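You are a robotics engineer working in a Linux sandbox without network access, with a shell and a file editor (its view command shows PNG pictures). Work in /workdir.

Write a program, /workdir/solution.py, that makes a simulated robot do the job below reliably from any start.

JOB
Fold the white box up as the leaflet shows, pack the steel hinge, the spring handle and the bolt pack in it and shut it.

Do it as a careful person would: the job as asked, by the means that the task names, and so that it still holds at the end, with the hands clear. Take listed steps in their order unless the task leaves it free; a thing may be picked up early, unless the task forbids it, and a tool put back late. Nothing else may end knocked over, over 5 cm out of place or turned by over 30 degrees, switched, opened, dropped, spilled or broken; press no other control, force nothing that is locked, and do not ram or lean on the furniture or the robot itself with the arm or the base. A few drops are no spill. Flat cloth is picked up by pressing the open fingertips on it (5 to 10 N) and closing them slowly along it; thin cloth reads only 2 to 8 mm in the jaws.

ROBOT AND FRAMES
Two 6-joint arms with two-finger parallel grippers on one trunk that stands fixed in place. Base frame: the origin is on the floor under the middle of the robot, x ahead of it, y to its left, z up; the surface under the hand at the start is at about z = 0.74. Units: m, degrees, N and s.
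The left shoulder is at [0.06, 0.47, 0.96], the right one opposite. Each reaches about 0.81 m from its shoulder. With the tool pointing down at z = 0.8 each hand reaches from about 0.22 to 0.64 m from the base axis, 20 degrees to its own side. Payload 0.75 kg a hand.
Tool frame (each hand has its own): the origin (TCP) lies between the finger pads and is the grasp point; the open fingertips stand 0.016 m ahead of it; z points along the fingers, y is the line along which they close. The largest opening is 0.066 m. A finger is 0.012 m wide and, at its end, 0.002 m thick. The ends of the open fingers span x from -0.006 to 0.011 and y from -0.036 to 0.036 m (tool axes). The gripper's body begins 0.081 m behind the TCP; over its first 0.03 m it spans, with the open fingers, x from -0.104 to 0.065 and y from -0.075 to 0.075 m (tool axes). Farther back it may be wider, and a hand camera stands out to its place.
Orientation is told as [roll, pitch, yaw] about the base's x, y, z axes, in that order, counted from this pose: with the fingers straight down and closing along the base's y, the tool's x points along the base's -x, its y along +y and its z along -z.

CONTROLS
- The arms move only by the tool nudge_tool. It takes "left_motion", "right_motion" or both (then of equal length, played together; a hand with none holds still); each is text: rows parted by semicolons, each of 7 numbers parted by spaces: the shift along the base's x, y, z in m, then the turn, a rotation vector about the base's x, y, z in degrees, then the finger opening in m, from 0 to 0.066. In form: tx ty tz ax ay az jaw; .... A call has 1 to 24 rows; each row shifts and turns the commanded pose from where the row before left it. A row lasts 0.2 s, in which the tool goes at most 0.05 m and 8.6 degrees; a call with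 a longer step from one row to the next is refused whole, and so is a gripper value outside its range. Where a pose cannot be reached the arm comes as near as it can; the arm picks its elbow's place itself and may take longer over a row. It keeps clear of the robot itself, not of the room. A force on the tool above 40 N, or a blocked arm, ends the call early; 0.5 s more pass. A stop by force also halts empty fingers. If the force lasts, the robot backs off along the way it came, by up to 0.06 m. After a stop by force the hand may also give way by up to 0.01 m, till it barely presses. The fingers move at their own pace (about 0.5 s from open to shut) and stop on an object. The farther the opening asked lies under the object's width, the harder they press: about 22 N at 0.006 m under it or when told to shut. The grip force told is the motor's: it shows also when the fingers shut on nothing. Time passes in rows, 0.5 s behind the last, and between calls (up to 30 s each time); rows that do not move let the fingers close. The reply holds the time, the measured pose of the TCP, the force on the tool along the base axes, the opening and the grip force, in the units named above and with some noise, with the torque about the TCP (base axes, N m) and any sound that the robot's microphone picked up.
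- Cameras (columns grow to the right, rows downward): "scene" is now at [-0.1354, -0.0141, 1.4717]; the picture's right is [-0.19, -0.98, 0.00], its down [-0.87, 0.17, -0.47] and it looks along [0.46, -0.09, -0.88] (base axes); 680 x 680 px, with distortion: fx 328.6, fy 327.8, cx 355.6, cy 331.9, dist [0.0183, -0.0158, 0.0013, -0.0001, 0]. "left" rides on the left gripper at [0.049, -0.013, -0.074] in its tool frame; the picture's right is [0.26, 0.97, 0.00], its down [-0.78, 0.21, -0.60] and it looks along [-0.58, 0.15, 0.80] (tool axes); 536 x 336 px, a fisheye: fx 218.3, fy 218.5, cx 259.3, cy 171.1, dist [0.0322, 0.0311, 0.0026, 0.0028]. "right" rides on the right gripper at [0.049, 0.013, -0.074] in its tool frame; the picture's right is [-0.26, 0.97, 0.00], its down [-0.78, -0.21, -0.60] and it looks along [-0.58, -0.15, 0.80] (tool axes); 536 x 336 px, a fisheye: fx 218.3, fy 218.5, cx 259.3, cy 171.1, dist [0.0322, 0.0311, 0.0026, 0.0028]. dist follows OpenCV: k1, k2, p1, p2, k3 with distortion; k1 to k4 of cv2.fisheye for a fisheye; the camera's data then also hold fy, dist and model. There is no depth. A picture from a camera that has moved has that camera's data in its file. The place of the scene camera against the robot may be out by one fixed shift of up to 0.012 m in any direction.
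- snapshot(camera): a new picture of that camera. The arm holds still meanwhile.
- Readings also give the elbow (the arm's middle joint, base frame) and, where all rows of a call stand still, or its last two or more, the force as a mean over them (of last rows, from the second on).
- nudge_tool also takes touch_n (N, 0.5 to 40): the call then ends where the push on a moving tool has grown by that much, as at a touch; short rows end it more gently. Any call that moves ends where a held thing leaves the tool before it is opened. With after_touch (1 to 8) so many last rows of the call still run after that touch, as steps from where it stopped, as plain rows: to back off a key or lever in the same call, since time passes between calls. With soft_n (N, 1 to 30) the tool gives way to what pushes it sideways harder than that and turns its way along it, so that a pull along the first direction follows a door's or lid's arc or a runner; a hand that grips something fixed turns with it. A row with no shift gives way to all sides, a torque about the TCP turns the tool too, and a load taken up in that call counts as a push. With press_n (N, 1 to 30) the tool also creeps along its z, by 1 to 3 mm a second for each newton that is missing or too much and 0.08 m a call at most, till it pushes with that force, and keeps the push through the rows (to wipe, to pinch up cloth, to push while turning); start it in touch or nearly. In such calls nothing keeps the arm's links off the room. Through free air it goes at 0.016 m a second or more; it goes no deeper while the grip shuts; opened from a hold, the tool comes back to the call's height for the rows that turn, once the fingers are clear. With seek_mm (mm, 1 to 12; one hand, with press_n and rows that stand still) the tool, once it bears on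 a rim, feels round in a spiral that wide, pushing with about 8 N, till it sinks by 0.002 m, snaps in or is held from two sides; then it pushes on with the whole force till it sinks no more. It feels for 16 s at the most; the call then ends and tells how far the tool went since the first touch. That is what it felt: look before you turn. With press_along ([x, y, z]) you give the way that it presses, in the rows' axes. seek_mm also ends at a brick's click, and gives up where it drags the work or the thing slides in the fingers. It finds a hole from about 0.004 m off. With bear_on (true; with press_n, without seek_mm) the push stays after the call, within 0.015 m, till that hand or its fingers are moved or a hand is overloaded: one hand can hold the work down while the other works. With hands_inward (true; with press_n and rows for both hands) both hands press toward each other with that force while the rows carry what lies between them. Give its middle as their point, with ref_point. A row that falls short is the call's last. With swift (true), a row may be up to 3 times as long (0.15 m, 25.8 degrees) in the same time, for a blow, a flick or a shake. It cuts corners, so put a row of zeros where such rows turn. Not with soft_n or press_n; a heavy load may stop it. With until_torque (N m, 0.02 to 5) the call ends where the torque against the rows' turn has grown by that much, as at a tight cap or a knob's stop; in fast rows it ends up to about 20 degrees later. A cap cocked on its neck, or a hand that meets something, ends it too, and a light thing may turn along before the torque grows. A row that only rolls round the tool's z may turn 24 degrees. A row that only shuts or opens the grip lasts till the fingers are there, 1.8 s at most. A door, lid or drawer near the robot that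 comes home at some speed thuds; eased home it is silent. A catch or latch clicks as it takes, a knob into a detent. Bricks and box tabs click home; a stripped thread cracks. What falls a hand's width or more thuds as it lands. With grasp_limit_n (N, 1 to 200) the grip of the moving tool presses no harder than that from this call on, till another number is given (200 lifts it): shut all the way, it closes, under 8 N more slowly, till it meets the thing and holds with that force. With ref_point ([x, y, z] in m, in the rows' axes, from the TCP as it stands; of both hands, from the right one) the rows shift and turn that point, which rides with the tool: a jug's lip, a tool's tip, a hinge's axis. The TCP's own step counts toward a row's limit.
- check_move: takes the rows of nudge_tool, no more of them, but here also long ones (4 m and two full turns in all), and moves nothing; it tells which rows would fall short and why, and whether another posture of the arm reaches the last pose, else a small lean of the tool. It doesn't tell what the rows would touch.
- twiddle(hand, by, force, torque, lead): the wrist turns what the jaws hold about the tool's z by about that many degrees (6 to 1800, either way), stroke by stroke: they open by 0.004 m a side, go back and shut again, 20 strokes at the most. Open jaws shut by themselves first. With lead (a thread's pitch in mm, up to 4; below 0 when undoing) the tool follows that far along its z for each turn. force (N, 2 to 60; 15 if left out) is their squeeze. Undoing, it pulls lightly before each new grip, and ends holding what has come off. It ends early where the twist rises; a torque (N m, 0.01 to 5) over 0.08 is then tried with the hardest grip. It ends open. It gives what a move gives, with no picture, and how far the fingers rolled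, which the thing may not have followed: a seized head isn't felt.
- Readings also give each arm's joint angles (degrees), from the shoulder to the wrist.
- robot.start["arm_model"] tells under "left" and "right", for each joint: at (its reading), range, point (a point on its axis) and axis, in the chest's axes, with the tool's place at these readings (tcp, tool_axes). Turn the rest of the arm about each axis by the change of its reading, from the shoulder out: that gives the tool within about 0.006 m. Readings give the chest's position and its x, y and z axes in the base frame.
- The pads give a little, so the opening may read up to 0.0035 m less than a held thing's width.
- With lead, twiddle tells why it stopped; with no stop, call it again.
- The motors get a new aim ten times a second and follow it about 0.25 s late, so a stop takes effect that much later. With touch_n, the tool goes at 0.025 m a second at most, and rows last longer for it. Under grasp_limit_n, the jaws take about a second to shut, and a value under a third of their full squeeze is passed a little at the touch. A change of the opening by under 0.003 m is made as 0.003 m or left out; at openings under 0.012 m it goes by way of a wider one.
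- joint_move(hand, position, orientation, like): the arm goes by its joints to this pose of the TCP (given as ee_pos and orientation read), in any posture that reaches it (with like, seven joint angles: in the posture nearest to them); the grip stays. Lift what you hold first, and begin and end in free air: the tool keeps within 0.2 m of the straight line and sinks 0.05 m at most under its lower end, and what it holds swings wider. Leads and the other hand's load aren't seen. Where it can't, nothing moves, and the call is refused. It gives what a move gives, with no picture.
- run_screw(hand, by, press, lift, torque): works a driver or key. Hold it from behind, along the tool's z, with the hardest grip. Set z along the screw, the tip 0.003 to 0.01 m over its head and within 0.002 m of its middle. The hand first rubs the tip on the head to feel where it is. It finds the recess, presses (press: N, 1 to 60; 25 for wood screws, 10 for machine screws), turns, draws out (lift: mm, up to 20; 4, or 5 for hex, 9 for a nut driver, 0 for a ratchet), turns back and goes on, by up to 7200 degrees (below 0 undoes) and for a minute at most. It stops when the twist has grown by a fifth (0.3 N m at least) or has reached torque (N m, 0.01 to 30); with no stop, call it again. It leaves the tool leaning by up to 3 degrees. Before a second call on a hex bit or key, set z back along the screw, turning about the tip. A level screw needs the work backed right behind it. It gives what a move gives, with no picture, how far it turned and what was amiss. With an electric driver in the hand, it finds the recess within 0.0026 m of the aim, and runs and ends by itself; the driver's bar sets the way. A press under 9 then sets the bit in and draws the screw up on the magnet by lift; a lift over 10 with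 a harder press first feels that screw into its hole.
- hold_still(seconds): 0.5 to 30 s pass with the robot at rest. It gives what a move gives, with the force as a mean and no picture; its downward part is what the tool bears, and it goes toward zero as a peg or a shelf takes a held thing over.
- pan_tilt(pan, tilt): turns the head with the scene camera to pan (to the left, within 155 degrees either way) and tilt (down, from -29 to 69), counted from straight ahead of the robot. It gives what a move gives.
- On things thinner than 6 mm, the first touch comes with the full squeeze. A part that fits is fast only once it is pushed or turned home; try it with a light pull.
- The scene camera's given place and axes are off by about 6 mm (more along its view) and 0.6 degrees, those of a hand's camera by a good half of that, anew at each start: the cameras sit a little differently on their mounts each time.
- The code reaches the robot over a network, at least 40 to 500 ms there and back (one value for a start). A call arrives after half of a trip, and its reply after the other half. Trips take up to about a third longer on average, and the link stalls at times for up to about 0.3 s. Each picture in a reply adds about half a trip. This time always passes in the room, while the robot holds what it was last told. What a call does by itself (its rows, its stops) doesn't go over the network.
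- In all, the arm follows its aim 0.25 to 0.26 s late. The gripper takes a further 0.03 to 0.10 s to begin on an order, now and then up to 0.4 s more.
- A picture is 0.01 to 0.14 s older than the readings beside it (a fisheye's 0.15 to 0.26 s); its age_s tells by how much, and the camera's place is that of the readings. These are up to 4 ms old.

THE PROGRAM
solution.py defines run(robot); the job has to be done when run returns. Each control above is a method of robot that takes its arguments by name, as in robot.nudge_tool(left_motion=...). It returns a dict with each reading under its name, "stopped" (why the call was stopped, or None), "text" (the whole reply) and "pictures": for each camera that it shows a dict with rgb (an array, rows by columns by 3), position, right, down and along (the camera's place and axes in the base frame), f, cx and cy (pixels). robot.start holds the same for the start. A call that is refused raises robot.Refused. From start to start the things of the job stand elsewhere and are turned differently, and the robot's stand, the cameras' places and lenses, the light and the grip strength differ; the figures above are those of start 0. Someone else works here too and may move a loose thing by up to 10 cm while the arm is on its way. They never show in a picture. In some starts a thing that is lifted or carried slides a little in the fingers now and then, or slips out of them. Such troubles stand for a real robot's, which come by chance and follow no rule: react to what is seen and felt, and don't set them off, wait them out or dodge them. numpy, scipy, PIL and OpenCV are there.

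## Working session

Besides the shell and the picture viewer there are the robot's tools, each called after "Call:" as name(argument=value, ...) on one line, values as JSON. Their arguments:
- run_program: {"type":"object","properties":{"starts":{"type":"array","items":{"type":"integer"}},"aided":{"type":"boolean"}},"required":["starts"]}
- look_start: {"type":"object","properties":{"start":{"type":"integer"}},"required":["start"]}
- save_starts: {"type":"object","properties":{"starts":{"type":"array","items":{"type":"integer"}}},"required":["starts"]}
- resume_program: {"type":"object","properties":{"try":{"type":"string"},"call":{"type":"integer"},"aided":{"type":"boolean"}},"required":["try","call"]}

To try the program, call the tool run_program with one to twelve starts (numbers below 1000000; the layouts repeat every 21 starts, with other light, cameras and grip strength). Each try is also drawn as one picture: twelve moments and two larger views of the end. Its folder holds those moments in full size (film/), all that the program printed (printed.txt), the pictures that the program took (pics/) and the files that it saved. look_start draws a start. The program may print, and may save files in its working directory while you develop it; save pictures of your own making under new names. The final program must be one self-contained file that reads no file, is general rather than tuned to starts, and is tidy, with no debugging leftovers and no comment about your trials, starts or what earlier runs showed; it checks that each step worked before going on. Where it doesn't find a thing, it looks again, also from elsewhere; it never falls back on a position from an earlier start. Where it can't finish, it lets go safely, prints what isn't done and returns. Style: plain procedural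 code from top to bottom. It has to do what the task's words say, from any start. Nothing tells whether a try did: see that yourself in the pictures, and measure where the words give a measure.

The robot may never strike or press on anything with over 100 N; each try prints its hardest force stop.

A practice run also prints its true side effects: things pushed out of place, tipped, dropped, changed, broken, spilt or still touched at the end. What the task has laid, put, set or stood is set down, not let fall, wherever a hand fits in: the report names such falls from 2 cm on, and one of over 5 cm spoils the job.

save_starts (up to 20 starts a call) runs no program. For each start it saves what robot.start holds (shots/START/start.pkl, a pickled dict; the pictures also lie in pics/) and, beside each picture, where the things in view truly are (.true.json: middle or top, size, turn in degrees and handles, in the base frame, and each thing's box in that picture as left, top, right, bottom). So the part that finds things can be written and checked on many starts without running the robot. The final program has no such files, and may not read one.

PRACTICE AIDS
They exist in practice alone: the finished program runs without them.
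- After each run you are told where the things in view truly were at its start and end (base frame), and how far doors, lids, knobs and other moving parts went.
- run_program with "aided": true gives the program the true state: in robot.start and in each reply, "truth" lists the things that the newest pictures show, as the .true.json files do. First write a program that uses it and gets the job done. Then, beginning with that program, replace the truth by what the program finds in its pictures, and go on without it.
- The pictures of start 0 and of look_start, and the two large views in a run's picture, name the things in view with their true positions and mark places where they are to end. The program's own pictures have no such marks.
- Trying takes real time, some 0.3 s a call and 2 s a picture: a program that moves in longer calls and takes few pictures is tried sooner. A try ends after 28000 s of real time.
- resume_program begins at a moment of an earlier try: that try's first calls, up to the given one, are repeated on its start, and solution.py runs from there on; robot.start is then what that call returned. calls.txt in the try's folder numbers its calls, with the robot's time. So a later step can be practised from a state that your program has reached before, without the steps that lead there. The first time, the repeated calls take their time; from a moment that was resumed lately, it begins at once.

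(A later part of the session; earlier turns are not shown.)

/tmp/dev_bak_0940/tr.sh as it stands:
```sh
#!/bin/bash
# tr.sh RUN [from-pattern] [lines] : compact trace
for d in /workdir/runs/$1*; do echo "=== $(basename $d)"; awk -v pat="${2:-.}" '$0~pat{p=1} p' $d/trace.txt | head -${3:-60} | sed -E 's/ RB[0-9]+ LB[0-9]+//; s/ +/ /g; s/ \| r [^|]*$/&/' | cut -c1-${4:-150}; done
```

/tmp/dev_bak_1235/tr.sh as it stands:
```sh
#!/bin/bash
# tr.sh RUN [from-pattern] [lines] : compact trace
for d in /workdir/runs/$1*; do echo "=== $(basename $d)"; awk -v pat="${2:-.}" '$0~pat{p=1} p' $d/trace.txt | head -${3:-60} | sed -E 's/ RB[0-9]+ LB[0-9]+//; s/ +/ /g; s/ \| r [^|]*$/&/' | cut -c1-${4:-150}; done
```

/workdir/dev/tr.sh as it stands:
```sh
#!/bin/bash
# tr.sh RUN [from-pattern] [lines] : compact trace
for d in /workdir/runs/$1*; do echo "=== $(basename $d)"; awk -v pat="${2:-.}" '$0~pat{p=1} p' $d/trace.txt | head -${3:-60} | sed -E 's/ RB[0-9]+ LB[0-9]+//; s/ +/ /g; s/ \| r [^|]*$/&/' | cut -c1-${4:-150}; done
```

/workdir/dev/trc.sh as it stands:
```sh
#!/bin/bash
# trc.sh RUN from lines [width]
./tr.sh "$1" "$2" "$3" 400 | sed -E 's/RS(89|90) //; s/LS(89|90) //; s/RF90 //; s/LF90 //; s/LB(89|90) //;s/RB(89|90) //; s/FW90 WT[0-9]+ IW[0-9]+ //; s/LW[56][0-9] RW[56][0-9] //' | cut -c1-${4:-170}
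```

```bash
cd /workdir/dev; ./trc.sh 078_start297 '== tow' 60 200
```

```text
=== 078_start297
## == tow 71
 73 s35 n447 a44 | r 76,-51,43 e -1,-1,-1 F -4,0,2 j30 L12
 75 s35 n447 a44 | r 74,-49,7 e -2,1,-1 F 0,0,2 j30 L12
 76 s35 n447 a44 | r 74,-49,6 e -2,0,-2 F -4,2,10 j30 L12
 77 s47 n449 a44 | r 99,-53,6 e -1,-3,-2 F -7,1,10 j30 L12
 79 s233 n317 a68 | r 91,-52,9 e 0,-9,-3 F -8,-2,5 j30 L27
 80 s235 n311 a69 | r 93,-44,9 e 2,-10,-2 F -3,-2,5 j30 L27
 81 s235 n310 a69 | r 93,-43,9 e 2,-0,-2 F 1,-0,4 j30 L27
 82 s232 n311 a69 | r 76,-44,41 e -4,-1,-15 F 10,-0,-3 j30 L25
 84 s232 n311 a69 | r -346,-197,241 e -0,2,1 F 4,-2,1 j66 L13
## 85 look s 0,0,0 | s232 n311 a69 
 86 s232 n311 a69 | r 75,-48,42 e -1,2,-3 F -8,3,1 j30 L18
 88 s232 n311 a69 | r 74,-48,7 e -2,2,-3 F -4,1,6 j30 L19
 89 s232 n311 a69 | r 75,-48,7 e -2,2,-3 F -4,2,6 j30 L19
 90 s244 n309 a69 | r 98,-54,7 e -3,-4,-3 F -10,3,5 j30 L19
 91 s260 n290 a71 | r 95,-62,9 e 3,-19,-3 F 8,-2,4 j30 L27
 92 s259 n280 a73 | r 94,-48,9 e 6,-24,-3 F 5,-4,6 j29 L28
 93 s260 n276 a73 | r 95,-44,9 e 3,-1,-3 F -8,-1,9 j30 L27
 94 s254 n278 a73 | r 77,-44,37 e -4,-2,-19 F 9,1,-4 j30 L25
 96 s254 n278 a73 | r -348,-197,241 e -1,2,1 F 4,-2,1 j66 L13
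## 97 look s 0,0,0 | s254 n278 a73 
 98 s254 n278 a73 | r 75,-50,42 e -0,-0,-4 F -8,3,2 j30 L24
100 s257 n278 a73 | r 75,-50,9 e -1,-0,-3 F -6,2,5 j30 L24
101 s257 n277 a73 | r 75,-50,8 e -0,-0,-3 F -9,3,6 j30 L24
102 s273 n273 a74 | r 98,-55,8 e -2,-5,-3 F -12,4,6 j30 L24
103 s272 n274 a73 | r 100,-52,9 e 8,6,-3 F 9,1,6 j29 L29
104 s265 n276 a73 | r 92,-54,9 e 9,11,-3 F 10,2,6 j29 L29
105 s269 n277 a73 | r 96,-55,9 e 5,4,-3 F -11,1,14 j30 L28
106 s263 n279 a73 | r 77,-56,33 e -3,2,-23 F 10,1,-4 j30 L25
108 s263 n279 a73 | r -346,-196,243 e 0,2,3 F 3,-1,0 j66 L13
## 109 look s 0,0,0 | s263 n279 a73 
110 s263 n279 a73 | r 75,-47,42 e 0,3,-4 F -8,3,1 j30 L26
112 s263 n279 a73 | r 75,-48,9 e -0,2,-3 F -8,3,5 j30 L25
113 s263 n279 a73 | r 75,-48,9 e 0,2,-3 F -8,3,5 j30 L25
114 s281 n274 a73 | r 98,-54,9 e -2,-4,-3 F -11,4,5 j30 L26
115 s272 n275 a72 | r 99,-52,9 e 8,1,-3 F 11,-0,5 j29 L29
116 s267 n276 a72 | r 92,-52,9 e 9,1,-3 F 11,1,6 j29 L29
117 s270 n276 a72 | r 96,-53,9 e 5,1,-3 F -11,-1,13 j30 L28
118 s263 n277 a72 | r 77,-53,32 e -4,0,-24 F 11,1,-4 j30 L26
120 s263 n277 a72 | r -348,-197,242 e -2,2,2 F 3,-2,2 j66 L13
## 121 look s 0,0,0 | s263 n277 a72 
122 s263 n277 a72 | r 74,-48,41 e -1,2,-5 F -7,2,2 j30 L26
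124 s265 n276 a72 | r 74,-48,9 e -1,2,-3 F -9,4,6 j30 L26
125 s267 n276 a72 | r 76,-48,9 e 1,2,-3 F -7,2,8 j30 L26
126 s286 n272 a72 | r 96,-54,9 e -3,-4,-3 F -9,4,4 j30 L26
127 s278 n274 a72 | r 99,-52,9 e 7,2,-3 F 12,1,6 j29 L29
128 s272 n274 a72 | r 92,-52,9 e 8,3,-2 F 11,-0,3 j29 L29
129 s275 n274 a72 | r 96,-52,9 e 5,1,-3 F -11,0,15 j30 L28
130 s267 n275 a72 | r 76,-53,30 e -5,1,-26 F 11,-1,-4 j30 L26
132 s267 n275 a72 | r -347,-197,241 e -0,1,1 F 3,-1,0 j66 L13
## It did not yet work to tow.
134 s267 n275 a72 | l 197,240,223 e -0,-1,3 F -0,-0,3 j66 L1
136 s267 n275 a72 | r -348,-199,238 e -1,0,-2 F -3,2,-1 j66 L13
## 137 look s 0,0,0 | s267 n275 a72 
138 s267 n275 a72 | r 74,-49,42 e -2,1,-5 F -8,4,1 j30 L26
140 s268 n275 a72 | r 74,-51,9 e -1,-1,-3 F -8,3,6 j30 L26
141 s268 n275 a72 | r 75,-51,9 e -0,-1,-3 F -9,4,8 j30 L27
142 s286 n270 a72 | r 97,-55,9 e -3,-5,-3 F -12,4,5 j30 L27
143 s276 n272 a71 | r 100,-52,9 e 9,1,-3 F 11,1,6 j29 L29
144 s269 n272 a71 | r 92,-52,9 e 9,2,-3 F 11,1,6 j29 L29
```

```bash
cd /workdir/dev; ./trc.sh 078_start297 '^144 ' 50 200; ./trc.sh 078_start297 '== tuck_wings' 64 190
```

```text
=== 078_start297
144 s269 n272 a71 | r 92,-52,9 e 9,2,-3 F 11,1,6 j29 L29
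145 s273 n272 a71 | r 96,-52,9 e 5,1,-3 F -12,-0,14 j30 L28
146 s266 n273 a71 | r 76,-52,32 e -4,1,-24 F 10,1,-4 j30 L26
148 s266 n273 a71 | r -347,-198,242 e -1,1,2 F 3,-1,1 j66 L13
## 149 look s 0,0,0 | s266 n273 a71 
150 s266 n273 a71 | r 74,-47,42 e -1,3,-5 F -8,2,3 j30 L26
152 s266 n273 a71 | r 75,-47,9 e -1,3,-3 F -8,3,5 j30 L26
153 s267 n273 a71 | r 76,-48,9 e 0,2,-3 F -4,1,4 j30 L27
154 s286 n269 a71 | r 97,-53,9 e -2,-3,-3 F -12,3,5 j30 L26
155 s276 n271 a71 | r 99,-51,9 e 8,5,-3 F 11,1,6 j29 L29
156 s270 n273 a70 | r 92,-52,9 e 8,8,-3 F 11,1,5 j29 L29
157 s274 n273 a70 | r 96,-53,9 e 5,3,-3 F -11,0,14 j30 L28
158 s267 n274 a70 | r 76,-53,33 e -4,2,-24 F 10,1,-4 j30 L26
160 s267 n274 a70 | r -346,-196,243 e 0,3,3 F 3,-2,0 j66 L13
## 161 look s 0,0,0 | s267 n274 a70 
162 s267 n274 a70 | r 74,-49,43 e -1,1,-4 F -7,2,2 j30 L27
164 s268 n274 a70 | r 74,-49,9 e -1,1,-3 F -7,3,4 j30 L27
165 s269 n274 a70 | r 75,-49,9 e -0,1,-3 F -8,3,6 j30 L27
166 s288 n269 a70 | r 97,-54,9 e -2,-4,-3 F -10,2,6 j30 L27
167 s277 n270 a70 | r 100,-52,9 e 9,0,-3 F 11,-0,6 j29 L29
168 s270 n272 a70 | r 92,-52,9 e 9,0,-3 F 11,0,6 j29 L29
169 s274 n271 a70 | r 96,-52,9 e 5,0,-3 F -11,-1,14 j30 L28
170 s267 n272 a70 | r 77,-52,33 e -4,0,-23 F 10,0,-4 j30 L25
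172 s267 n272 a70 | r -348,-198,242 e -1,1,2 F 4,-2,0 j66 L13
## 173 look s 0,0,0 | s267 n272 a70 
174 s267 n272 a70 | r 74,-49,42 e -1,1,-5 F -6,2,2 j30 L27
176 s269 n272 a70 | r 75,-48,9 e -1,2,-3 F -8,2,5 j30 L27
177 s269 n272 a70 | r 75,-49,9 e 0,1,-3 F -8,2,5 j30 L27
178 s286 n268 a70 | r 97,-54,9 e -3,-4,-3 F -11,3,6 j30 L27
179 s276 n269 a69 | r 100,-52,9 e 8,2,-3 F 11,1,6 j29 L29
180 s270 n272 a69 | r 92,-52,9 e 8,4,-2 F 11,1,6 j29 L29
181 s274 n271 a69 | r 96,-52,9 e 5,2,-3 F -12,1,13 j30 L28
182 s267 n272 a69 | r 77,-53,33 e -4,1,-23 F 11,1,-4 j30 L26
184 s267 n272 a69 | r -347,-198,242 e -1,1,2 F 4,-2,0 j66 L13
## 185 look s 0,0,0 | s267 n272 a69 
## == second_survey 185
187 s267 n272 a69 | l 69,66,125 e -2,-2,4 F 3,2,1 j66 L-5
190 s267 n272 a69 | l 58,19,122 e -1,-1,2 F 4,7,-0 j66 L-0
193 s267 n272 a69 | l 72,40,122 e -1,-2,2 F -4,-6,-2 j66 L-6
196 s267 n272 a69 | l 219,27,122 e 2,-3,2 F -0,-1,2 j66 L-43
199 s267 n272 a69 | l 101,-2,122 e -2,-2,2 F 1,5,1 j66 L-27
202 s267 n272 a69 | l 38,-0,121 e -2,-0,1 F 5,9,-1 j66 L-0
205 s267 n272 a69 | l 266,188,226 e 1,-1,6 F -1,-5,2 j66 L-2
206 s267 n272 a69 | r -95,-117,117 e -2,-1,-3 F -4,4,2 j66 L35
209 s267 n272 a69 | r -23,26,115 e -2,2,-5 F -0,1,3 j66 L16
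212 s267 n272 a69 | r -43,-11,116 e -1,1,-4 F 6,-1,-2 j66 L26
215 s267 n272 a69 | r -61,-39,117 e -1,1,-3 F -6,2,0 j66 L-0
218 s267 n272 a69 | r -72,-17,114 e -2,-0,-6 F 9,-4,-2 j66 L4
221 s267 n272 a69 | r -61,-28,117 e -1,2,-3 F -7,3,0 j66 L-0
225 s267 n272 a69 | r -387,-62,242 e 1,0,2 F 3,-3,2 j66 L10
=== 078_start297
## == tuck_wings 482
485 s282 n265 a72 BW21 LID10 FL72 | l -73,180,169 e -2,0,3 F 6,3,-0 j66 L4 | r -298,-25,175 e -1,0,-3 F 1,-1,1 j0 L51
487 s282 n265 a72 BW21 LID10 FL72 | r -256,-27,80 e -1,-2,-1 F -3,2,3 j0 L51
488 s282 n265 a72 BW69 LID18 FL72 | r -115,-27,184 e -2,-1,-3 F -4,3,1 j0 L51
489 s282 n265 a72 BW90 LID25 FL72 | r -35,-27,159 e -0,-2,-1 F -6,3,2 j0 L45
491 s282 n265 a72 BW67 LID17 FL72 | r -123,-24,165 e -1,1,-2 F 5,-4,-2 j0 L44
492 s282 n265 a73 BW65 LID16 FL72 | r -116,-89,149 e -1,0,-4 F -3,4,2 j66 L48
493 s282 n265 a73 BW88 LID18 FL72 | r -50,-81,144 e -3,-2,-4 F -5,4,1 j66 L48
494 s282 n265 a73 BW88 LID18 FL72 | l -72,89,167 e 0,-1,2 F 8,6,-1 j66 L4
495 s282 n265 a73 BW88 LID18 FL72 | l -49,80,159 e -1,0,-0 F -8,-8,-1 j66 L4 | r -49,-81,144 e -2,-2,-4 F -5,4,1 j66 L48
496 s282 n265 a73 BW86 LID20 LW72 RW82 FL72 | l -53,56,161 e -5,7,2 F 9,9,-0 j66 L4 | r -54,-62,143 e -7,-13,-5 F 4,-8,-2 j66 L48
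497 s282 n267 a74 BW81 LID23 LW89 RW116 FL72 | l -64,42,161 e -16,19,2 F 11,17,1 j66 L4 | r -62,-57,144 e -15,-34,-4 F 2,-12,-3 j66 L50
498 s281 n269 a75 BW89 LID26 LW100 RW117 FL72 | l -41,39,150 e -15,16,-0 F -7,-0,1 j66 L-7 | r -38,-55,139 e -12,-33,-0 F -6,-3,2 j66 L50
499 s281 n270 a76 BW90 LID32 LW102 RW116 FL72 | l -28,38,141 e -15,15,0 F -5,0,0 j66 L-8 | r -25,-55,131 e -11,-34,1 F -4,-4,3 j66 L51
500 s281 n271 a76 BW90 LID41 LW103 RW117 FL72 | l -14,37,129 e -13,15,-1 F -4,1,-1 j66 L-8 | r -14,-54,121 e -10,-33,1 F -5,-4,3 j66 L52
501 s281 n271 a76 BW90 LID52 LW103 RW118 FL72 | l 0,37,112 e -11,12,-3 F -5,0,-4 j66 L-8 | r -2,-54,107 e -9,-31,2 F -4,-4,4 j66 L52
502 s283 n269 a76 BW90 LID62 LW103 RW115 FL72 | l 15,39,95 e -6,5,-3 F -6,-4,-5 j66 L-8 | r 9,-52,90 e -6,-20,2 F -6,0,6 j66 L53
503 s284 n267 a76 BW90 LID62 LW88 RW88 FL72 | l -17,125,173 e -2,-1,4 F -1,-1,-4 j66 L-8 | r -23,-123,152 e -1,1,-7 F 2,-0,-4 j66 L51
505 s284 n267 a76 BW90 LID62 LW88 RW88 FL72 | l 256,175,227 e -1,0,7 F -2,-5,0 j66 L-3 | r -413,-32,242 e -2,2,2 F 2,-3,0 j66 L9
## 506 look s 1,-0,-0 BW~92 LID~60 | s284 n267 a76 BW90 LID62 LW88 RW88 FL72
## == tuck_flap 506
## 507 look s 0,-0,-1 BW~84 LID~69 FL~60 | s284 n267 a76 BW90 LID62 LW88 RW88 FL72
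508 s284 n267 a76 BW90 LID62 LW88 RW88 FL72 | l 36,10,170 e -2,-0,2 F 5,5,-1 j66 L5 | r -126,-11,70 e -1,-1,-0 F -4,2,2 j0 L29
510 s284 n267 a76 BW90 LID62 LW88 RW88 FL72 | l 53,9,134 e -1,-0,1 F -3,-3,1 j66 L6 | r -90,-9,20 e -2,1,-2 F -6,3,1 j0 L29
511 s286 n266 a76 BW90 LID62 LW88 RW88 FL72 | l 54,9,122 e -2,-0,2 F -0,-0,2 j66 L5 | r -88,-10,20 e -2,-0,-2 F -6,4,2 j0 L29
512 s288 n265 a76 BW90 LID61 LW88 RW88 FL77 | l 45,8,113 e 1,-2,2 F -6,-6,-1 j54 L-1 | r -86,-12,19 e -4,-2,-3 F -7,4,2 j0 L29
513 s288 n265 a76 BW90 LID62 LW88 RW88 FL113 | l 38,6,108 e 3,-4,4 F -3,-5,1 j46 L-6 | r -85,-13,17 e -6,-3,-5 F -9,3,3 j0 L29
514 s289 n265 a76 BW89 LID64 LW88 RW88 FL123 | l 37,5,101 e 4,-5,4 F -3,-4,-0 j42 L-9 | r -85,-14,16 e -7,-4,-6 F -10,4,1 j0 L29
515 s290 n264 a76 BW89 LID69 LW88 RW88 FL125 | l 40,4,90 e 3,-5,6 F -2,-5,-1 j42 L-15 | r -84,-14,16 e -7,-4,-6 F -8,3,1 j0 L29
## !! 516 ['stopped in row 1 (left hand): the held thing left the tool; the commanded pose is now the measured one']
517 s296 n266 a76 BW86 LID77 LW88 RW88 FL130 | l 43,0,78 e 4,-10,8 F 1,-3,3 j40 L-22 | r -81,-18,22 e -4,-8,0 F -4,-2,-5 j0 L30
517 s296 n266 a76 BW86 LID77 LW88 RW88 FL130 | l 43,0,78 e 4,-10,8 F 1,-3,3 j40 L-22 | r -81,-18,22 e -4,-8,0 F -4,-2,-5 j0 L30
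518 s296 n266 a76 BW87 LID81 LW88 RW88 FL132 | l 44,-1,69 e 4,-10,13 F 2,1,4 j40 L-27 | r -81,-18,23 e -3,-8,1 F -3,-2,-5 j0 L30
519 s299 n264 a77 BW86 LID78 LW88 RW88 FL98 | l 48,2,75 e -5,-8,15 F 3,3,2 j66 L-11 | r -85,-11,27 e 3,-1,5 F 6,-4,-4 j0 L30
520 s299 n264 a77 BW88 LID80 LW88 RW88 FL94 | l 51,2,74 e -6,-8,17 F 3,5,3 j66 L-6 | r -116,-11,67 e 3,-1,7 F 4,-4,-4 j0 L30
521 s299 n264 a77 BW88 LID80 LW88 RW88 FL94 | l 64,4,139 e -5,-5,12 F -0,-1,-3 j66 L-6 | r -147,-11,128 e 3,-1,8 F 5,-4,-2 j0 L30
522 s299 n264 a77 BW88 LID80 LW88 RW88 FL94 | l 262,162,237 e -3,-3,16 F -1,-4,1 j66 L-5 | r -408,-12,252 e 3,-0,12 F 2,-3,1 j66 L8
## 523 look s 2,-1,1 BW~84 LID~84 FL~74 | s299 n264 a77 BW88 LID80 LW88 RW88 FL94
## It did not yet work to tuck_flap.
525 s299 n264 a77 BW88 LID80 LW88 RW88 FL94 | l 256,158,224 e 0,-2,4 F -1,0,3 j66 L-4
527 s299 n264 a77 BW88 LID80 LW88 RW88 FL94 | r -429,13,241 e -1,1,1 F 2,-3,2 j66 L8
## 528 look s 2,-1,0 BW~88 LID~78 FL~94 | s299 n264 a77 BW88 LID80 LW88 RW88 FL94
529 s299 n264 a77 BW88 LID80 LW88 RW88 FL94 | l 58,8,140 e -2,-2,3 F 4,4,1 j66 L-7 | r -126,-10,68 e -1,-0,-2 F -4,4,2 j0 L29
531 s300 n263 a77 BW88 LID80 LW88 RW88 FL94 | l 66,9,103 e -2,-1,2 F -0,-1,2 j66 L-7 | r -92,-11,19 e -4,-1,-3 F -7,4,2 j0 L29
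532 s301 n262 a77 BW88 LID80 LW88 RW88 FL94 | l 66,8,91 e -1,-2,3 F -1,-1,2 j66 L-7 | r -90,-12,18 e -4,-2,-4 F -5,3,3 j0 L29
533 s304 n260 a77 BW88 LID80 LW88 RW88 FL94 | l 52,9,84 e -2,-1,1 F 1,2,2 j54 L-13 | r -86,-12,18 e -4,-2,-4 F -7,3,2 j0 L29
534 s305 n260 a77 BW87 LID81 LW88 RW88 FL94 | l 48,5,82 e 6,-5,1 F 3,1,4 j46 L-16 | r -86,-13,16 e -7,-3,-6 F -10,5,2 j0 L29
535 s306 n261 a77 BW86 LID81 LW88 RW88 FL94 | l 47,3,81 e 10,-6,0 F 9,7,3 j43 L-16 | r -86,-14,15 e -9,-4,-7 F -11,5,2 j0 L29
536 s306 n261 a77 BW86 LID81 LW88 RW88 FL94 | l 47,3,81 e 10,-7,0 F 9,7,2 j43 L-16 | r -86,-14,15 e -9,-4,-7 F -11,4,2 j0 L29
537 s308 n264 a77 BW87 LID82 LW88 RW88 FL94 | l 46,2,72 e 7,-8,2 F 3,-0,3 j42 L-21 | r -85,-15,16 e -8,-5,-6 F -10,3,1 j0 L29
538 s308 n263 a77 BW87 LID86 LW88 RW88 FL94 | l 45,3,59 e 5,-7,3 F 2,-1,4 j42 L-26 | r -85,-15,16 e -7,-5,-6 F -9,3,3 j0 L29
539 s309 n260 a77 BW87 LID84 LW88 RW88 FL94 | l 49,7,65 e -4,-2,5 F 2,4,2 j66 L-10 | r -89,-8,17 e -0,2,-5 F 5,-4,-4 j0 L29
540 s309 n260 a77 BW90 LID85 LW88 RW88 FL94 | l 52,7,62 e -5,-3,5 F 3,4,2 j66 L-5 | r -121,-8,56 e -1,2,-4 F 4,-4,-3 j0 L29
541 s309 n260 a77 BW90 LID85 LW88 RW88 FL94 | l 66,8,130 e -3,-2,2 F -1,0,-3 j66 L-5 | r -151,-9,117 e -1,1,-3 F 5,-4,-2 j0 L29
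542 s309 n260 a77 BW90 LID85 LW88 RW88 FL94 | l 254,162,227 e -1,-1,6 F -2,-3,0 j66 L-4 | r -427,7,243 e 0,2,2 F 1,-4,1 j66 L8
## 543 look s 1,-0,0 BW~84 LID~90 FL~60 | s309 n260 a77 BW90 LID85 LW88 RW88 FL94
## == press_lid 543
544 s309 n260 a77 BW90 LID85 LW88 RW88 FL94 | l 43,-1,113 e -2,-1,3 F 3,5,0 j0 L-10
546 s309 n260 a77 BW89 LID90 LW88 RW88 FL94 | l 43,-3,59 e -2,-3,4 F -1,0,4 j0 L-10
548 s309 n260 a77 BW90 LID90 LW88 RW88 FL94 | l 43,-2,122 e -2,-2,2 F -1,-1,-3 j0 L-10
549 s309 n260 a77 BW90 LID90 LW88 RW88 FL94 | l 244,162,227 e -1,-1,7 F -1,-4,1 j66 L-4
## 550 look s 0,-1,0 BW~88 LID~90 FL~94 | s309 n260 a77 BW90 LID90 LW88 RW88 FL94
## end 550 s309 n260 a77 BW90 LID90 LW88 RW88 FL94 click, click
```

```bash
cd /workdir/dev; for r in ../runs/07[0-9]_start*; do if [ -f $r/trace.txt ] && grep -q "== tow" $r/trace.txt; then echo -n "$(basename $r): "; awk '/== tow/{p=1} /== second_survey/{p=0} p' $r/trace.txt | grep look | sed -E 's/.*\| //' | tr '\n' ';'; echo; fi; done
```

```text
070_start133: s257 n248 a48 ;
070_start157: s257 n247 a47 ;
070_start180: s262 n247 a46 ;
070_start21: s262 n244 a46 ;
070_start43: s260 n251 a47 ;
070_start65: s261 n247 a45 ;
070_start87: s255 n249 a47 ;
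072_start111: s264 n247 a45 ;
072_start120: s252 n248 a48 ;
072_start133: s260 n250 a48 ;
072_start142: s256 n247 a47 ;
072_start164: s257 n301 a55 ;s271 n258 a60 ;
072_start187: s250 n325 a58 ;s268 n271 a66 ;
072_start209: s249 n290 a46 ;s269 n252 a54 ;
072_start26: s260 n245 a47 ;
072_start51: s245 n286 a49 ;s271 n255 a56 ;
072_start98: s243 n287 a56 ;s268 n260 a60 ;
078_start231: s260 n247 a47 ;
078_start253: s250 n309 a65 ;s264 n267 a70 ;s266 n272 a69 ;
078_start275: s261 n243 a45 ;
078_start297: s232 n311 a69 ;s254 n278 a73 ;s263 n279 a73 ;s263 n277 a72 ;s267 n275 a72 ;s266 n273 a71 ;s267 n274 a70 ;s267 n272 a70 ;s267 n272 a69 ;
078_start319: s239 n303 a50 ;s264 n266 a57 ;
078_start344: s260 n247 a44 ;
078_start367: s256 n250 a48 ;
078_start389: s251 n312 a66 ;s264 n272 a71 ;s269 n275 a70 ;s269 n273 a69 ;
078_start411: s235 n296 a60 ;s262 n270 a64 ;
078_start438: s260 n247 a47 ;
078_start454: s261 n248 a47 ;
078_start76: s260 n246 a47 ;
```

```bash
cd /workdir/dev; for r in 078_start231 078_start275 078_start344 078_start367 078_start438 078_start454 078_start253 078_start319 078_start389 078_start411 072_start164 072_start187 072_start209 072_start51 072_start98; do echo $r; awk '/== tow/{p=1} /== second_survey/{p=0} p' ../runs/$r/trace.txt | sed -n '3,9p' | sed -E 's/ +/ /g' | cut -c1-100; done
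```

```text
078_start231
 86 s140 n397 a39 | r 75,-50,6 e -1,-0,-3 F 1,-1,2 j30 L12
 87 s141 n397 a39 | r 76,-50,4 e -1,-0,-4 F -5,-1,10 j30 L12
 88 s154 n400 a39 | r 99,-51,4 e -2,-1,-4 F -9,-0,6 j30 L12
 90 s267 n252 a47 | r 91,-49,7 e -0,-7,-5 F -9,-0,4 j30 L27
 91 s267 n247 a47 | r 92,-46,7 e 1,-9,-4 F -3,-1,4 j30 L27
 92 s267 n247 a47 | r 92,-45,7 e 1,-2,-5 F 4,0,5 j30 L27
 93 s260 n247 a47 | r 77,-45,44 e -3,-3,-13 F 11,1,-3 j30 L26
078_start275
 93 s62 n306 a47 | r 76,-51,6 e -1,-1,-2 F -1,-1,2 j30 L12
 94 s62 n306 a47 | r 76,-51,6 e -0,-1,-2 F -2,-0,11 j30 L12
 95 s72 n307 a48 | r 101,-51,6 e 1,-1,-2 F -7,1,6 j30 L12
 97 s266 n243 a46 | r 91,-46,7 e 0,-3,-4 F -8,-1,6 j30 L26
 98 s268 n243 a46 | r 93,-45,7 e 2,-5,-4 F 2,-1,5 j30 L27
 99 s268 n243 a46 | r 93,-45,7 e 2,-2,-4 F -7,-2,5 j30 L27
100 s261 n243 a45 | r 78,-44,42 e -3,-1,-14 F 9,0,-3 j30 L25
078_start344
 75 s44 n434 a13 | r 74,-50,6 e -3,-0,-2 F -0,0,2 j30 L12
 76 s44 n434 a13 | r 74,-50,6 e -2,-0,-3 F -3,-1,9 j30 L12
 77 s52 n438 a13 | r 98,-47,5 e -3,3,-3 F -8,-2,6 j30 L12
 80 s264 n249 a44 | r 90,-48,7 e -1,-5,-4 F -10,-2,6 j30 L27
 81 s266 n247 a44 | r 92,-46,7 e 0,-8,-4 F -11,-1,6 j30 L26
 82 s267 n247 a44 | r 92,-45,7 e 1,-3,-4 F 9,-0,2 j30 L27
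 83 s260 n247 a44 | r 78,-44,43 e -3,-2,-13 F 11,0,-4 j30 L26
078_start367
100 s103 n398 a55 | r 74,-48,6 e -2,2,-2 F 2,-0,2 j30 L12
101 s103 n398 a55 | r 74,-48,5 e -2,2,-3 F -6,2,9 j30 L12
102 s115 n399 a55 | r 99,-52,5 e -1,-2,-3 F -7,1,4 j30 L12
104 s261 n254 a48 | r 91,-49,6 e -0,-7,-5 F -9,-2,6 j30 L27
105 s262 n250 a49 | r 92,-45,6 e 1,-9,-5 F -7,-2,5 j30 L27
106 s262 n250 a49 | r 92,-45,6 e 1,-2,-5 F 6,-0,4 j30 L27
107 s256 n250 a48 | r 78,-44,41 e -3,-2,-16 F 10,-0,-4 j30 L26
078_start438
 75 s151 n361 a45 | r 74,-49,5 e -3,1,-3 F -2,1,2 j30 L12
 76 s151 n361 a45 | r 74,-49,4 e -3,1,-4 F -4,0,7 j30 L12
 77 s163 n363 a46 | r 100,-51,5 e -1,-1,-3 F -7,1,5 j30 L12
 79 s268 n251 a47 | r 92,-52,6 e 1,-9,-5 F -9,-2,7 j30 L27
 80 s269 n250 a47 | r 93,-51,6 e 3,-17,-6 F 10,-2,3 j29 L27
 81 s269 n250 a47 | r 94,-49,6 e 3,-7,-6 F -10,-2,11 j30 L28
 82 s260 n247 a47 | r 77,-45,36 e -4,-2,-21 F 10,-0,-4 j30 L26
078_start454
 78 s88 n344 a56 | r 74,-48,5 e -2,2,-3 F 0,-0,2 j30 L12
 79 s89 n345 a56 | r 75,-48,4 e -2,2,-4 F -3,1,10 j30 L12
 80 s102 n345 a56 | r 98,-52,4 e -3,-2,-4 F -8,1,6 j30 L12
 82 s265 n250 a47 | r 89,-48,6 e -1,-5,-6 F -11,-1,7 j30 L27
 83 s266 n249 a47 | r 91,-47,6 e -2,-9,-6 F -9,-2,5 j30 L27
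 84 s267 n248 a47 | r 91,-46,6 e -0,-3,-6 F 12,-1,0 j29 L27
 85 s261 n248 a47 | r 77,-45,43 e -4,-2,-13 F 10,1,-4 j30 L26
078_start253
 75 s124 n433 a42 | r 75,-48,6 e -2,1,-2 F 2,1,3 j30 L12
 76 s124 n433 a42 | r 75,-48,6 e -2,1,-2 F -5,1,7 j30 L12
 77 s137 n437 a42 | r 98,-51,6 e -2,-1,-2 F -7,1,4 j30 L12
 79 s251 n310 a65 | r 92,-50,9 e 1,-7,-3 F -6,-0,5 j30 L27
 80 s251 n309 a65 | r 92,-47,9 e 2,-11,-3 F 4,-3,6 j30 L27
 81 s251 n309 a65 | r 93,-47,9 e 1,-5,-3 F -4,-2,6 j30 L27
 82 s250 n309 a65 | r 77,-44,43 e -4,-1,-13 F 11,1,-4 j30 L26
078_start319
 93 s44 n426 a20 | r 74,-51,6 e -2,-1,-2 F -1,0,3 j30 L12
 94 s44 n426 a20 | r 75,-51,6 e -2,-1,-2 F -2,0,8 j30 L12
 95 s58 n431 a20 | r 100,-48,6 e -0,2,-2 F -7,0,8 j30 L12
 98 s240 n306 a50 | r 91,-50,11 e 0,-7,-1 F -7,-1,5 j30 L27
 99 s240 n303 a50 | r 92,-46,11 e 1,-11,-1 F -5,-2,4 j30 L27
100 s240 n303 a50 | r 92,-46,11 e 1,-3,-1 F -4,-0,4 j30 L27
101 s239 n303 a50 | r 77,-46,45 e -4,-3,-11 F 10,-0,-5 j30 L26
078_start389
 75 s115 n455 a37 | r 75,-50,5 e -1,0,-3 F 1,0,3 j30 L12
 76 s115 n455 a37 | r 76,-50,5 e -1,0,-3 F -1,-0,9 j30 L12
 77 s128 n459 a37 | r 98,-51,5 e -2,-1,-3 F -8,1,3 j30 L12
 79 s252 n317 a65 | r 91,-51,8 e -0,-9,-4 F -10,-1,6 j30 L27
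 80 s253 n313 a66 | r 92,-44,8 e 0,-10,-4 F -10,-2,5 j30 L27
 81 s253 n311 a66 | r 92,-44,7 e 1,-1,-4 F 6,0,6 j30 L27
 82 s251 n312 a66 | r 78,-43,43 e -3,-1,-14 F 11,1,-3 j30 L26
078_start411
 93 s34 n385 a36 | r 74,-49,7 e -2,1,-1 F 0,-0,2 j30 L12
 94 s34 n385 a36 | r 74,-49,5 e -2,1,-3 F -3,-1,10 j30 L12
 95 s45 n387 a36 | r 99,-49,5 e -1,1,-3 F -7,0,7 j30 L12
 97 s237 n296 a60 | r 92,-46,8 e 1,-3,-4 F -7,-0,4 j30 L27
 98 s236 n296 a60 | r 92,-46,8 e 2,-6,-4 F 12,-1,1 j29 L27
 99 s236 n296 a60 | r 92,-45,8 e 1,-2,-4 F -12,-1,7 j30 L27
100 s235 n296 a60 | r 79,-44,42 e -2,-1,-14 F 11,1,-4 j30 L26
072_start164
 93 s95 n463 a18 | r 75,-50,7 e -1,-0,-1 F 1,0,1 j30 L12
 94 s95 n463 a18 | r 76,-50,5 e -1,-0,-3 F -2,-1,11 j30 L12
 95 s108 n469 a19 | r 100,-48,5 e -1,2,-3 F -8,-0,5 j30 L12
 98 s262 n303 a54 | r 92,-52,8 e 1,-10,-4 F -8,-1,5 j30 L27
 99 s263 n301 a54 | r 93,-49,8 e 3,-15,-4 F 10,-2,4 j29 L27
100 s264 n300 a54 | r 95,-47,8 e 3,-5,-4 F -12,-2,12 j30 L28
101 s257 n301 a55 | r 78,-46,38 e -3,-4,-18 F 10,-1,-4 j30 L26
072_start187
 93 s127 n460 a30 | r 74,-50,5 e -2,0,-3 F 1,-0,3 j30 L12
 94 s127 n460 a30 | r 74,-50,5 e -3,0,-3 F -3,0,8 j30 L12
 95 s139 n465 a31 | r 100,-51,5 e -1,-1,-4 F -7,-1,6 j30 L12
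 97 s251 n327 a57 | r 92,-51,8 e 1,-8,-3 F -5,-2,5 j30 L27
 98 s251 n325 a58 | r 92,-48,8 e 2,-13,-4 F 5,-2,5 j29 L27
 99 s251 n325 a58 | r 92,-47,8 e 1,-4,-3 F -10,-0,7 j30 L27
100 s250 n325 a58 | r 76,-46,42 e -4,-3,-15 F 10,-0,-4 j30 L26
072_start209
 93 s73 n411 a11 | r 75,-51,6 e -2,-1,-2 F 1,0,3 j30 L12
 94 s73 n411 a11 | r 75,-51,6 e -2,-1,-3 F -2,0,8 j30 L12
 95 s84 n416 a12 | r 99,-48,6 e -2,2,-2 F -8,-1,7 j30 L12
 98 s250 n293 a46 | r 90,-50,8 e -1,-7,-3 F -9,-2,6 j30 L27
 99 s252 n290 a46 | r 91,-46,8 e -1,-11,-3 F -8,-3,4 j30 L27
100 s252 n290 a46 | r 91,-46,8 e -0,-3,-4 F 10,-0,1 j30 L27
101 s249 n290 a46 | r 74,-44,42 e -6,-1,-15 F 10,0,-4 j30 L26
072_start51
 75 s35 n407 a12 | r 75,-50,7 e -2,0,-2 F 0,1,4 j30 L12
 76 s35 n407 a12 | r 75,-49,6 e -1,1,-2 F -1,-1,9 j30 L12
 77 s45 n413 a12 | r 99,-48,7 e -2,2,-1 F -6,-1,5 j30 L12
 80 s246 n287 a49 | r 91,-48,9 e -0,-6,-3 F -11,-2,6 j30 L27
 81 s247 n286 a49 | r 91,-48,9 e 0,-11,-3 F -7,-3,6 j30 L27
 82 s247 n286 a49 | r 92,-47,9 e 1,-5,-3 F 2,-1,5 j30 L27
 83 s245 n286 a49 | r 77,-42,46 e -4,0,-10 F 11,0,-4 j30 L26
072_start98
109 s69 n380 a28 | r 78,-51,7 e 1,-1,-1 F 0,1,1 j30 L12
110 s70 n380 a28 | r 77,-51,4 e 1,-1,-4 F -3,-1,12 j30 L12
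111 s77 n383 a29 | r 100,-49,1 e -1,1,-7 F -8,-1,6 j30 L11
113 s245 n289 a56 | r 93,-50,7 e 2,-7,-5 F -11,-2,7 j30 L26
114 s245 n288 a56 | r 93,-49,7 e 4,-14,-5 F 11,-1,-0 j30 L27
115 s247 n286 a56 | r 95,-47,6 e 4,-4,-5 F -11,-1,9 j30 L27
116 s243 n287 a56 | r 79,-46,38 e -2,-3,-19 F 10,2,-4 j30 L25
```

```bash
cd /workdir; ls dev
```

```text
a_kin.py
an1.py
an2.py
an3.py
an4.py
an5.py
an6.py
an7.py
an8.py
b_see.py
c_job.py
cam.py
core.py
d_fold.py
dbg.py
dbg2.py
dry.py
e1.py
e2.py
e3.py
e4.py
e5.py
e6.py
e6_full.py
ed.py
fit0.py
g1.py
g2.py
g3.py
g4.py
g5.py
g6.py
geo.py
kin.py
lay.py
lg.py
lib0.py
m.png
m0.png
m1.png
mk.py
mk.sh
mk2.py
mont.py
opt.py
t1.py
t10.py
t11.py
t11b.py
t12.py
t13.py
t14.py
t15.py
t16.py
t17.py
t18.py
t19.py
t2.py
t20.py
t21.py
t22.py
t23.py
t24.py
t25.py
t26.py
t27.py
t28.py
t29.py
t3.py
t30.py
t31.py
t32.py
t33.py
t34.py
t35.py
t36.py
t37.py
t4.py
t5.py
t6.py
t7.py
t8.py
t9.py
tb.py
tr.sh
trc.sh
v1.py
v2.py
x1.py
x_views.py
z_run.py
```

```bash
cd /workdir/dev; ./trc.sh 078_start319 '== raise_far_side' 30 200;  ./trc.sh 078_start367 '== clear_the_way' 30 200; ./trc.sh 078_start411 '== press_lid' 30 200
```

```text
=== 078_start319
## == raise_far_side 159
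## 160 look s -0,0,-0 LS~0 | s264 n266 a57 
## 161 look s -0,0,-0 | s264 n266 a57 
162 s264 n266 a57 | l 64,114,63 e -1,-4,3 F 1,4,2 j0 L-15 | r -37,-139,81 e -2,1,-4 F -6,5,1 j66 L21
164 s264 n266 a57 | l 63,114,16 e -2,-4,4 F -0,-0,2 j0 L-15
165 s264 n264 a58 TILT14 | l 63,111,-11 e -2,-5,4 F 1,6,4 j0 L-15
166 s264 n264 a58 TILT14 RS-2 | r -37,-91,36 e -2,-0,-5 F 1,-1,2 j66 L21
167 s264 n265 a57 TILT8 RS-2 | l 64,114,15 e -1,-3,3 F -1,-5,-5 j0 L-15
168 s264 n265 a57 TILT8 RS-2 | l 65,113,94 e -0,-5,4 F 0,1,-4 j0 L-15
169 s261 n250 a57 LS32 | r -35,-106,21 e 0,6,3 F -7,5,10 j4 L21
171 s274 n263 a58 LS86 | r -22,-89,41 e 12,-1,21 F -3,1,18 j2 L23
172 s311 n263 a50 LS84 | r -26,-89,41 e 8,-1,19 F -12,-0,20 j2 L22
## !! 173 ["right hand out of reach, approached as far as the arm can: row 1 (row 1: the arm can't take that pose from this posture; short by 0.0 m and 3.0 degrees)"]
## Trouble while trying to raise_far_side: a pose was out of reach
174 s313 n262 a50 LS70 | l -1,115,115 e -1,-8,18 F -1,-1,-4 j15 L-13
175 s313 n262 a50 LS70 | l 13,129,172 e -1,-7,17 F -1,-0,-4 j15 L-13
176 s313 n262 a50 LS70 | l 13,129,172 e -1,-8,18 F -0,-2,-3 j15 L-13
178 s313 n262 a50 LS70 | l 134,264,227 e -1,-2,7 F 1,-4,0 j66 L2
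179 s313 n262 a50 LS66 | r -30,-88,27 e -4,0,-14 F 2,-0,2 j45 L23
180 s313 n262 a50 LS66 | r -57,-93,76 e -9,-0,-20 F 7,-1,-3 j45 L23
181 s313 n262 a50 LS66 | r -56,-94,87 e -8,-1,-18 F 0,-0,-4 j45 L23
183 s313 n262 a50 LS66 | r -384,-202,242 e 1,0,2 F 3,-1,1 j66 L14
## 184 look s -1,-0,-0 LS~64 | s313 n262 a50 LS66
## == raise_near_side 184
## 185 look s -1,-0,-0 RS~4 LS~64 | s313 n262 a50 LS66
186 s313 n262 a50 LS66 | l 46,140,91 e 2,-2,1 F 1,2,2 j40 L-27 | r -29,0,87 e -4,3,-4 F -6,-1,1 j0 L23
188 s313 n262 a50 LS66 | l 46,135,-0 e 2,-7,4 F -0,3,4 j40 L-27
189 s313 n262 a50 LS66 | r -28,-2,2 e -3,1,-4 F -5,-0,4 j0 L23
190 s316 n262 a50 LS66 | r -25,-2,1 e 0,1,-5 F -9,-1,13 j0 L24
191 s319 n267 a49 RS138 LS66 RF-4 RB-4 | l 43,30,33 e 0,-1,5 F 0,12,9 j41 L-28
=== 078_start367
## == clear_the_way 34
 36 s103 n398 a55 | r 236,42,107 e -3,2,-4 F -6,1,1 j66 L31
 39 s103 n398 a55 | r 288,44,12 e -3,-1,-7 F -10,1,2 j48 L31
 40 s103 n398 a55 | r 289,44,3 e -2,-1,-16 F -7,-0,5 j48 L31
 41 s103 n398 a55 | r 290,44,3 e -2,-0,-16 F -9,2,2 j0 L31
 42 s103 n398 a55 | r 290,45,3 e -2,0,-15 F -1,1,2 j32 L31
 43 s103 n398 a55 | r 267,45,112 e -3,1,-21 F 10,-2,-2 j32 L31
 45 s103 n398 a55 | r -184,-60,243 e -2,1,3 F 3,-1,0 j66 L13
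## 45 carry spring handle right (0, (32, 28)) to 270,580 was off -28,301
 47 s103 n398 a55 | l 405,24,106 e 1,-1,1 F -2,7,2 j66 L-28
 50 s103 n398 a55 | l 352,-18,21 e 1,-1,1 F -1,10,2 j66 L-28
 51 s103 n398 a55 | l 353,-19,5 e 2,-2,-15 F 1,9,6 j66 L-28
## !! 52 ['stopped in row 1 (left hand): the force on the tool passed its limit at 40 N (the readings are from after the stop); the commanded pose is now the measured one']
## Trouble while trying to clear_the_way: stopped in row 1 (left hand): the force on the tool passed its limit at 40 N (the readings are from after the stop); the commanded pose is now the measured on
 53 s103 n398 a55 | l 355,-27,14 e 2,-7,8 F -1,6,-0 j58 L-27
 54 s103 n398 a55 | l 380,0,64 e -1,-6,13 F 1,-11,-5 j58 L-27
 55 s103 n398 a55 | l 380,-0,120 e -1,-7,12 F 0,-3,-4 j58 L-28
 57 s103 n398 a55 | l 386,348,228 e 0,-1,8 F -0,-4,-0 j66 L1
 59 s103 n398 a55 | r -183,-61,239 e -1,-0,-1 F -2,2,-1 j66 L12
 61 s103 n398 a55 | l 389,23,113 e 1,-1,1 F -1,7,2 j66 L-18
 64 s103 n398 a55 | l 357,-22,20 e 2,-1,2 F -1,9,2 j58 L-17
 65 s103 n398 a55 | l 357,-23,4 e 3,-2,-15 F -0,9,6 j58 L-17
 66 s103 n398 a55 | l 351,-24,4 e -3,-2,-15 F -1,11,4 j23 L-17
 67 s103 n398 a55 | l 353,-21,15 e -1,0,-24 F 1,-12,-5 j23 L-17
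 69 s103 n398 a55 | l 354,-20,33 e -1,1,-7 F -0,-12,-6 j23 L-17
 70 s103 n398 a55 | l 354,-19,36 e -1,1,-8 F 1,-11,-5 j23 L-17
 71 s103 n398 a55 | l 468,37,39 e -0,-0,-4 F 2,-10,-5 j23 L4
 72 s103 n398 a55 | l 468,37,18 e 0,-0,-1 F -1,1,1 j23 L4
 73 s103 n398 a55 | l 468,36,3 e 0,-1,-15 F -1,5,5 j23 L4
 74 s103 n398 a55 | l 468,36,3 e -0,-1,-15 F -1,2,-0 j33 L4
=== 078_start411
## == press_lid 549
550 s291 n283 a81 BW90 LID78 LW87 RW88 FL97 | l 42,-4,122 e -3,-4,12 F 3,4,1 j0 L-11
552 s291 n283 a81 BW90 LID85 LW87 RW88 FL97 | l 42,-6,68 e -3,-6,13 F 1,-0,3 j0 L-11
554 s291 n283 a81 BW90 LID86 LW87 RW88 FL97 | l 41,-5,131 e -3,-5,10 F -0,-2,-4 j0 L-11
555 s291 n283 a81 BW90 LID86 LW87 RW88 FL97 | l 279,149,236 e -3,-3,16 F -2,-4,1 j66 L-6
## 556 look s 0,-1,0 BW~88 LID~87 FL~74 | s291 n283 a81 BW90 LID86 LW87 RW88 FL97
## It did not yet work to press_lid.
558 s291 n283 a81 BW90 LID86 LW87 RW88 FL97 | l 282,150,222 e 0,-2,2 F -0,-0,2 j66 L-4
560 s291 n283 a81 BW90 LID86 LW87 RW88 FL97 | r -409,40,238 e -1,1,-2 F -1,3,-2 j66 L7
561 s291 n283 a81 BW90 LID86 LW87 RW88 FL97 | l 41,2,113 e -4,2,3 F 4,4,2 j0 L-10
563 s291 n283 a81 BW90 LID89 LW87 RW88 FL97 | l 42,-3,59 e -3,-2,4 F -0,0,4 j0 L-10
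565 s291 n283 a81 BW90 LID90 LW87 RW88 FL97 | l 44,-1,122 e -1,-1,2 F -1,-0,-4 j0 L-10
566 s291 n283 a81 BW90 LID90 LW87 RW88 FL97 | l 281,152,230 e -1,-0,10 F -2,-4,1 j66 L-5
## 567 look s 0,-1,-0 BW~88 LID~90 FL~60 | s291 n283 a81 BW90 LID90 LW87 RW88 FL97
## end 567 s291 n283 a81 BW90 LID90 LW87 RW88 FL97 click, click
```

```bash
cd /workdir/dev; cat lg.py; cat t18.py; sed -n 34,66p ../runs/078_start367/calls.txt | cut -c1-150
```

```text
exec(open('/workdir/dev/tb.py').read())
def load(run):
    return pickle.load(open(sorted(glob.glob('/workdir/runs/%s*'%run))[0]+'/log.pkl','rb'))
def enter(e):
    S.clear(); S.update(pickle.loads(e['S'])); S.setdefault('missed',[]); S['reply']=e['rep']; v=interpret(e['pic'],e['snap'])
    tf={n:0.0 for n in PANELS}; tf.update({TN[k]:t['now'] for k,t in e['T'].items() if k in TN})
    b=tbox(e['T']); base=S.get('base',np.zeros(3))
    return v,(b[0]+on_table(*base[:2]/1000)-on_table(0,0),b[1]+base[2]),tf
def crop(view,at,z=4,size=(150,110)):
    c=project(view,at)-np.array(size)/2
    return cv2.warpAffine(view['rgb'][:,:,::-1].copy(),np.array([[z,0,-z*c[0]],[0,z,-z*c[1]]]),(size[0]*z,size[1]*z),flags=cv2.INTER_CUBIC)
exec(open('lg.py').read())
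L=load(sys.argv[1]); ims=[]
for e in L:
    if e['n']<int(sys.argv[2]): continue
    v,b,tf=enter(e); print(e['n'],e['snap'],end='; ')
    ims.append(crop(v,b[0]+0.04*UP,4,(110,80)) if e['snap']=='scene' else cv2.resize(v['rgb'][:,37:499,::-1],(440,320)))
sheet(ims[:12],3)
34 49.5 s joint_move
35 49.5 s snapshot
36 54.7 s nudge_tool
37 55.8 s hold_still
38 55.9 s snapshot
39 58.7 s nudge_tool
40 61.5 s nudge_tool
41 63.1 s nudge_tool
42 64.9 s nudge_tool
43 67.3 s nudge_tool
44 68.2 s joint_move
45 72.2 s nudge_tool
46 72.4 s snapshot
47 76.8 s nudge_tool
48 77.9 s hold_still
49 78.0 s snapshot
50 80.8 s nudge_tool
51 83.6 s nudge_tool
52 84.6 s nudge_tool
53 85.6 s nudge_tool
54 87.4 s nudge_tool
55 89.2 s nudge_tool
56 90.0 s joint_move
57 93.2 s nudge_tool
58 94.0 s joint_move
59 94.8 s nudge_tool
60 95.0 s snapshot
61 98.9 s nudge_tool
62 100.0 s hold_still
63 100.1 s snapshot
64 102.9 s nudge_tool
65 105.7 s nudge_tool
66 107.5 s nudge_tool
```

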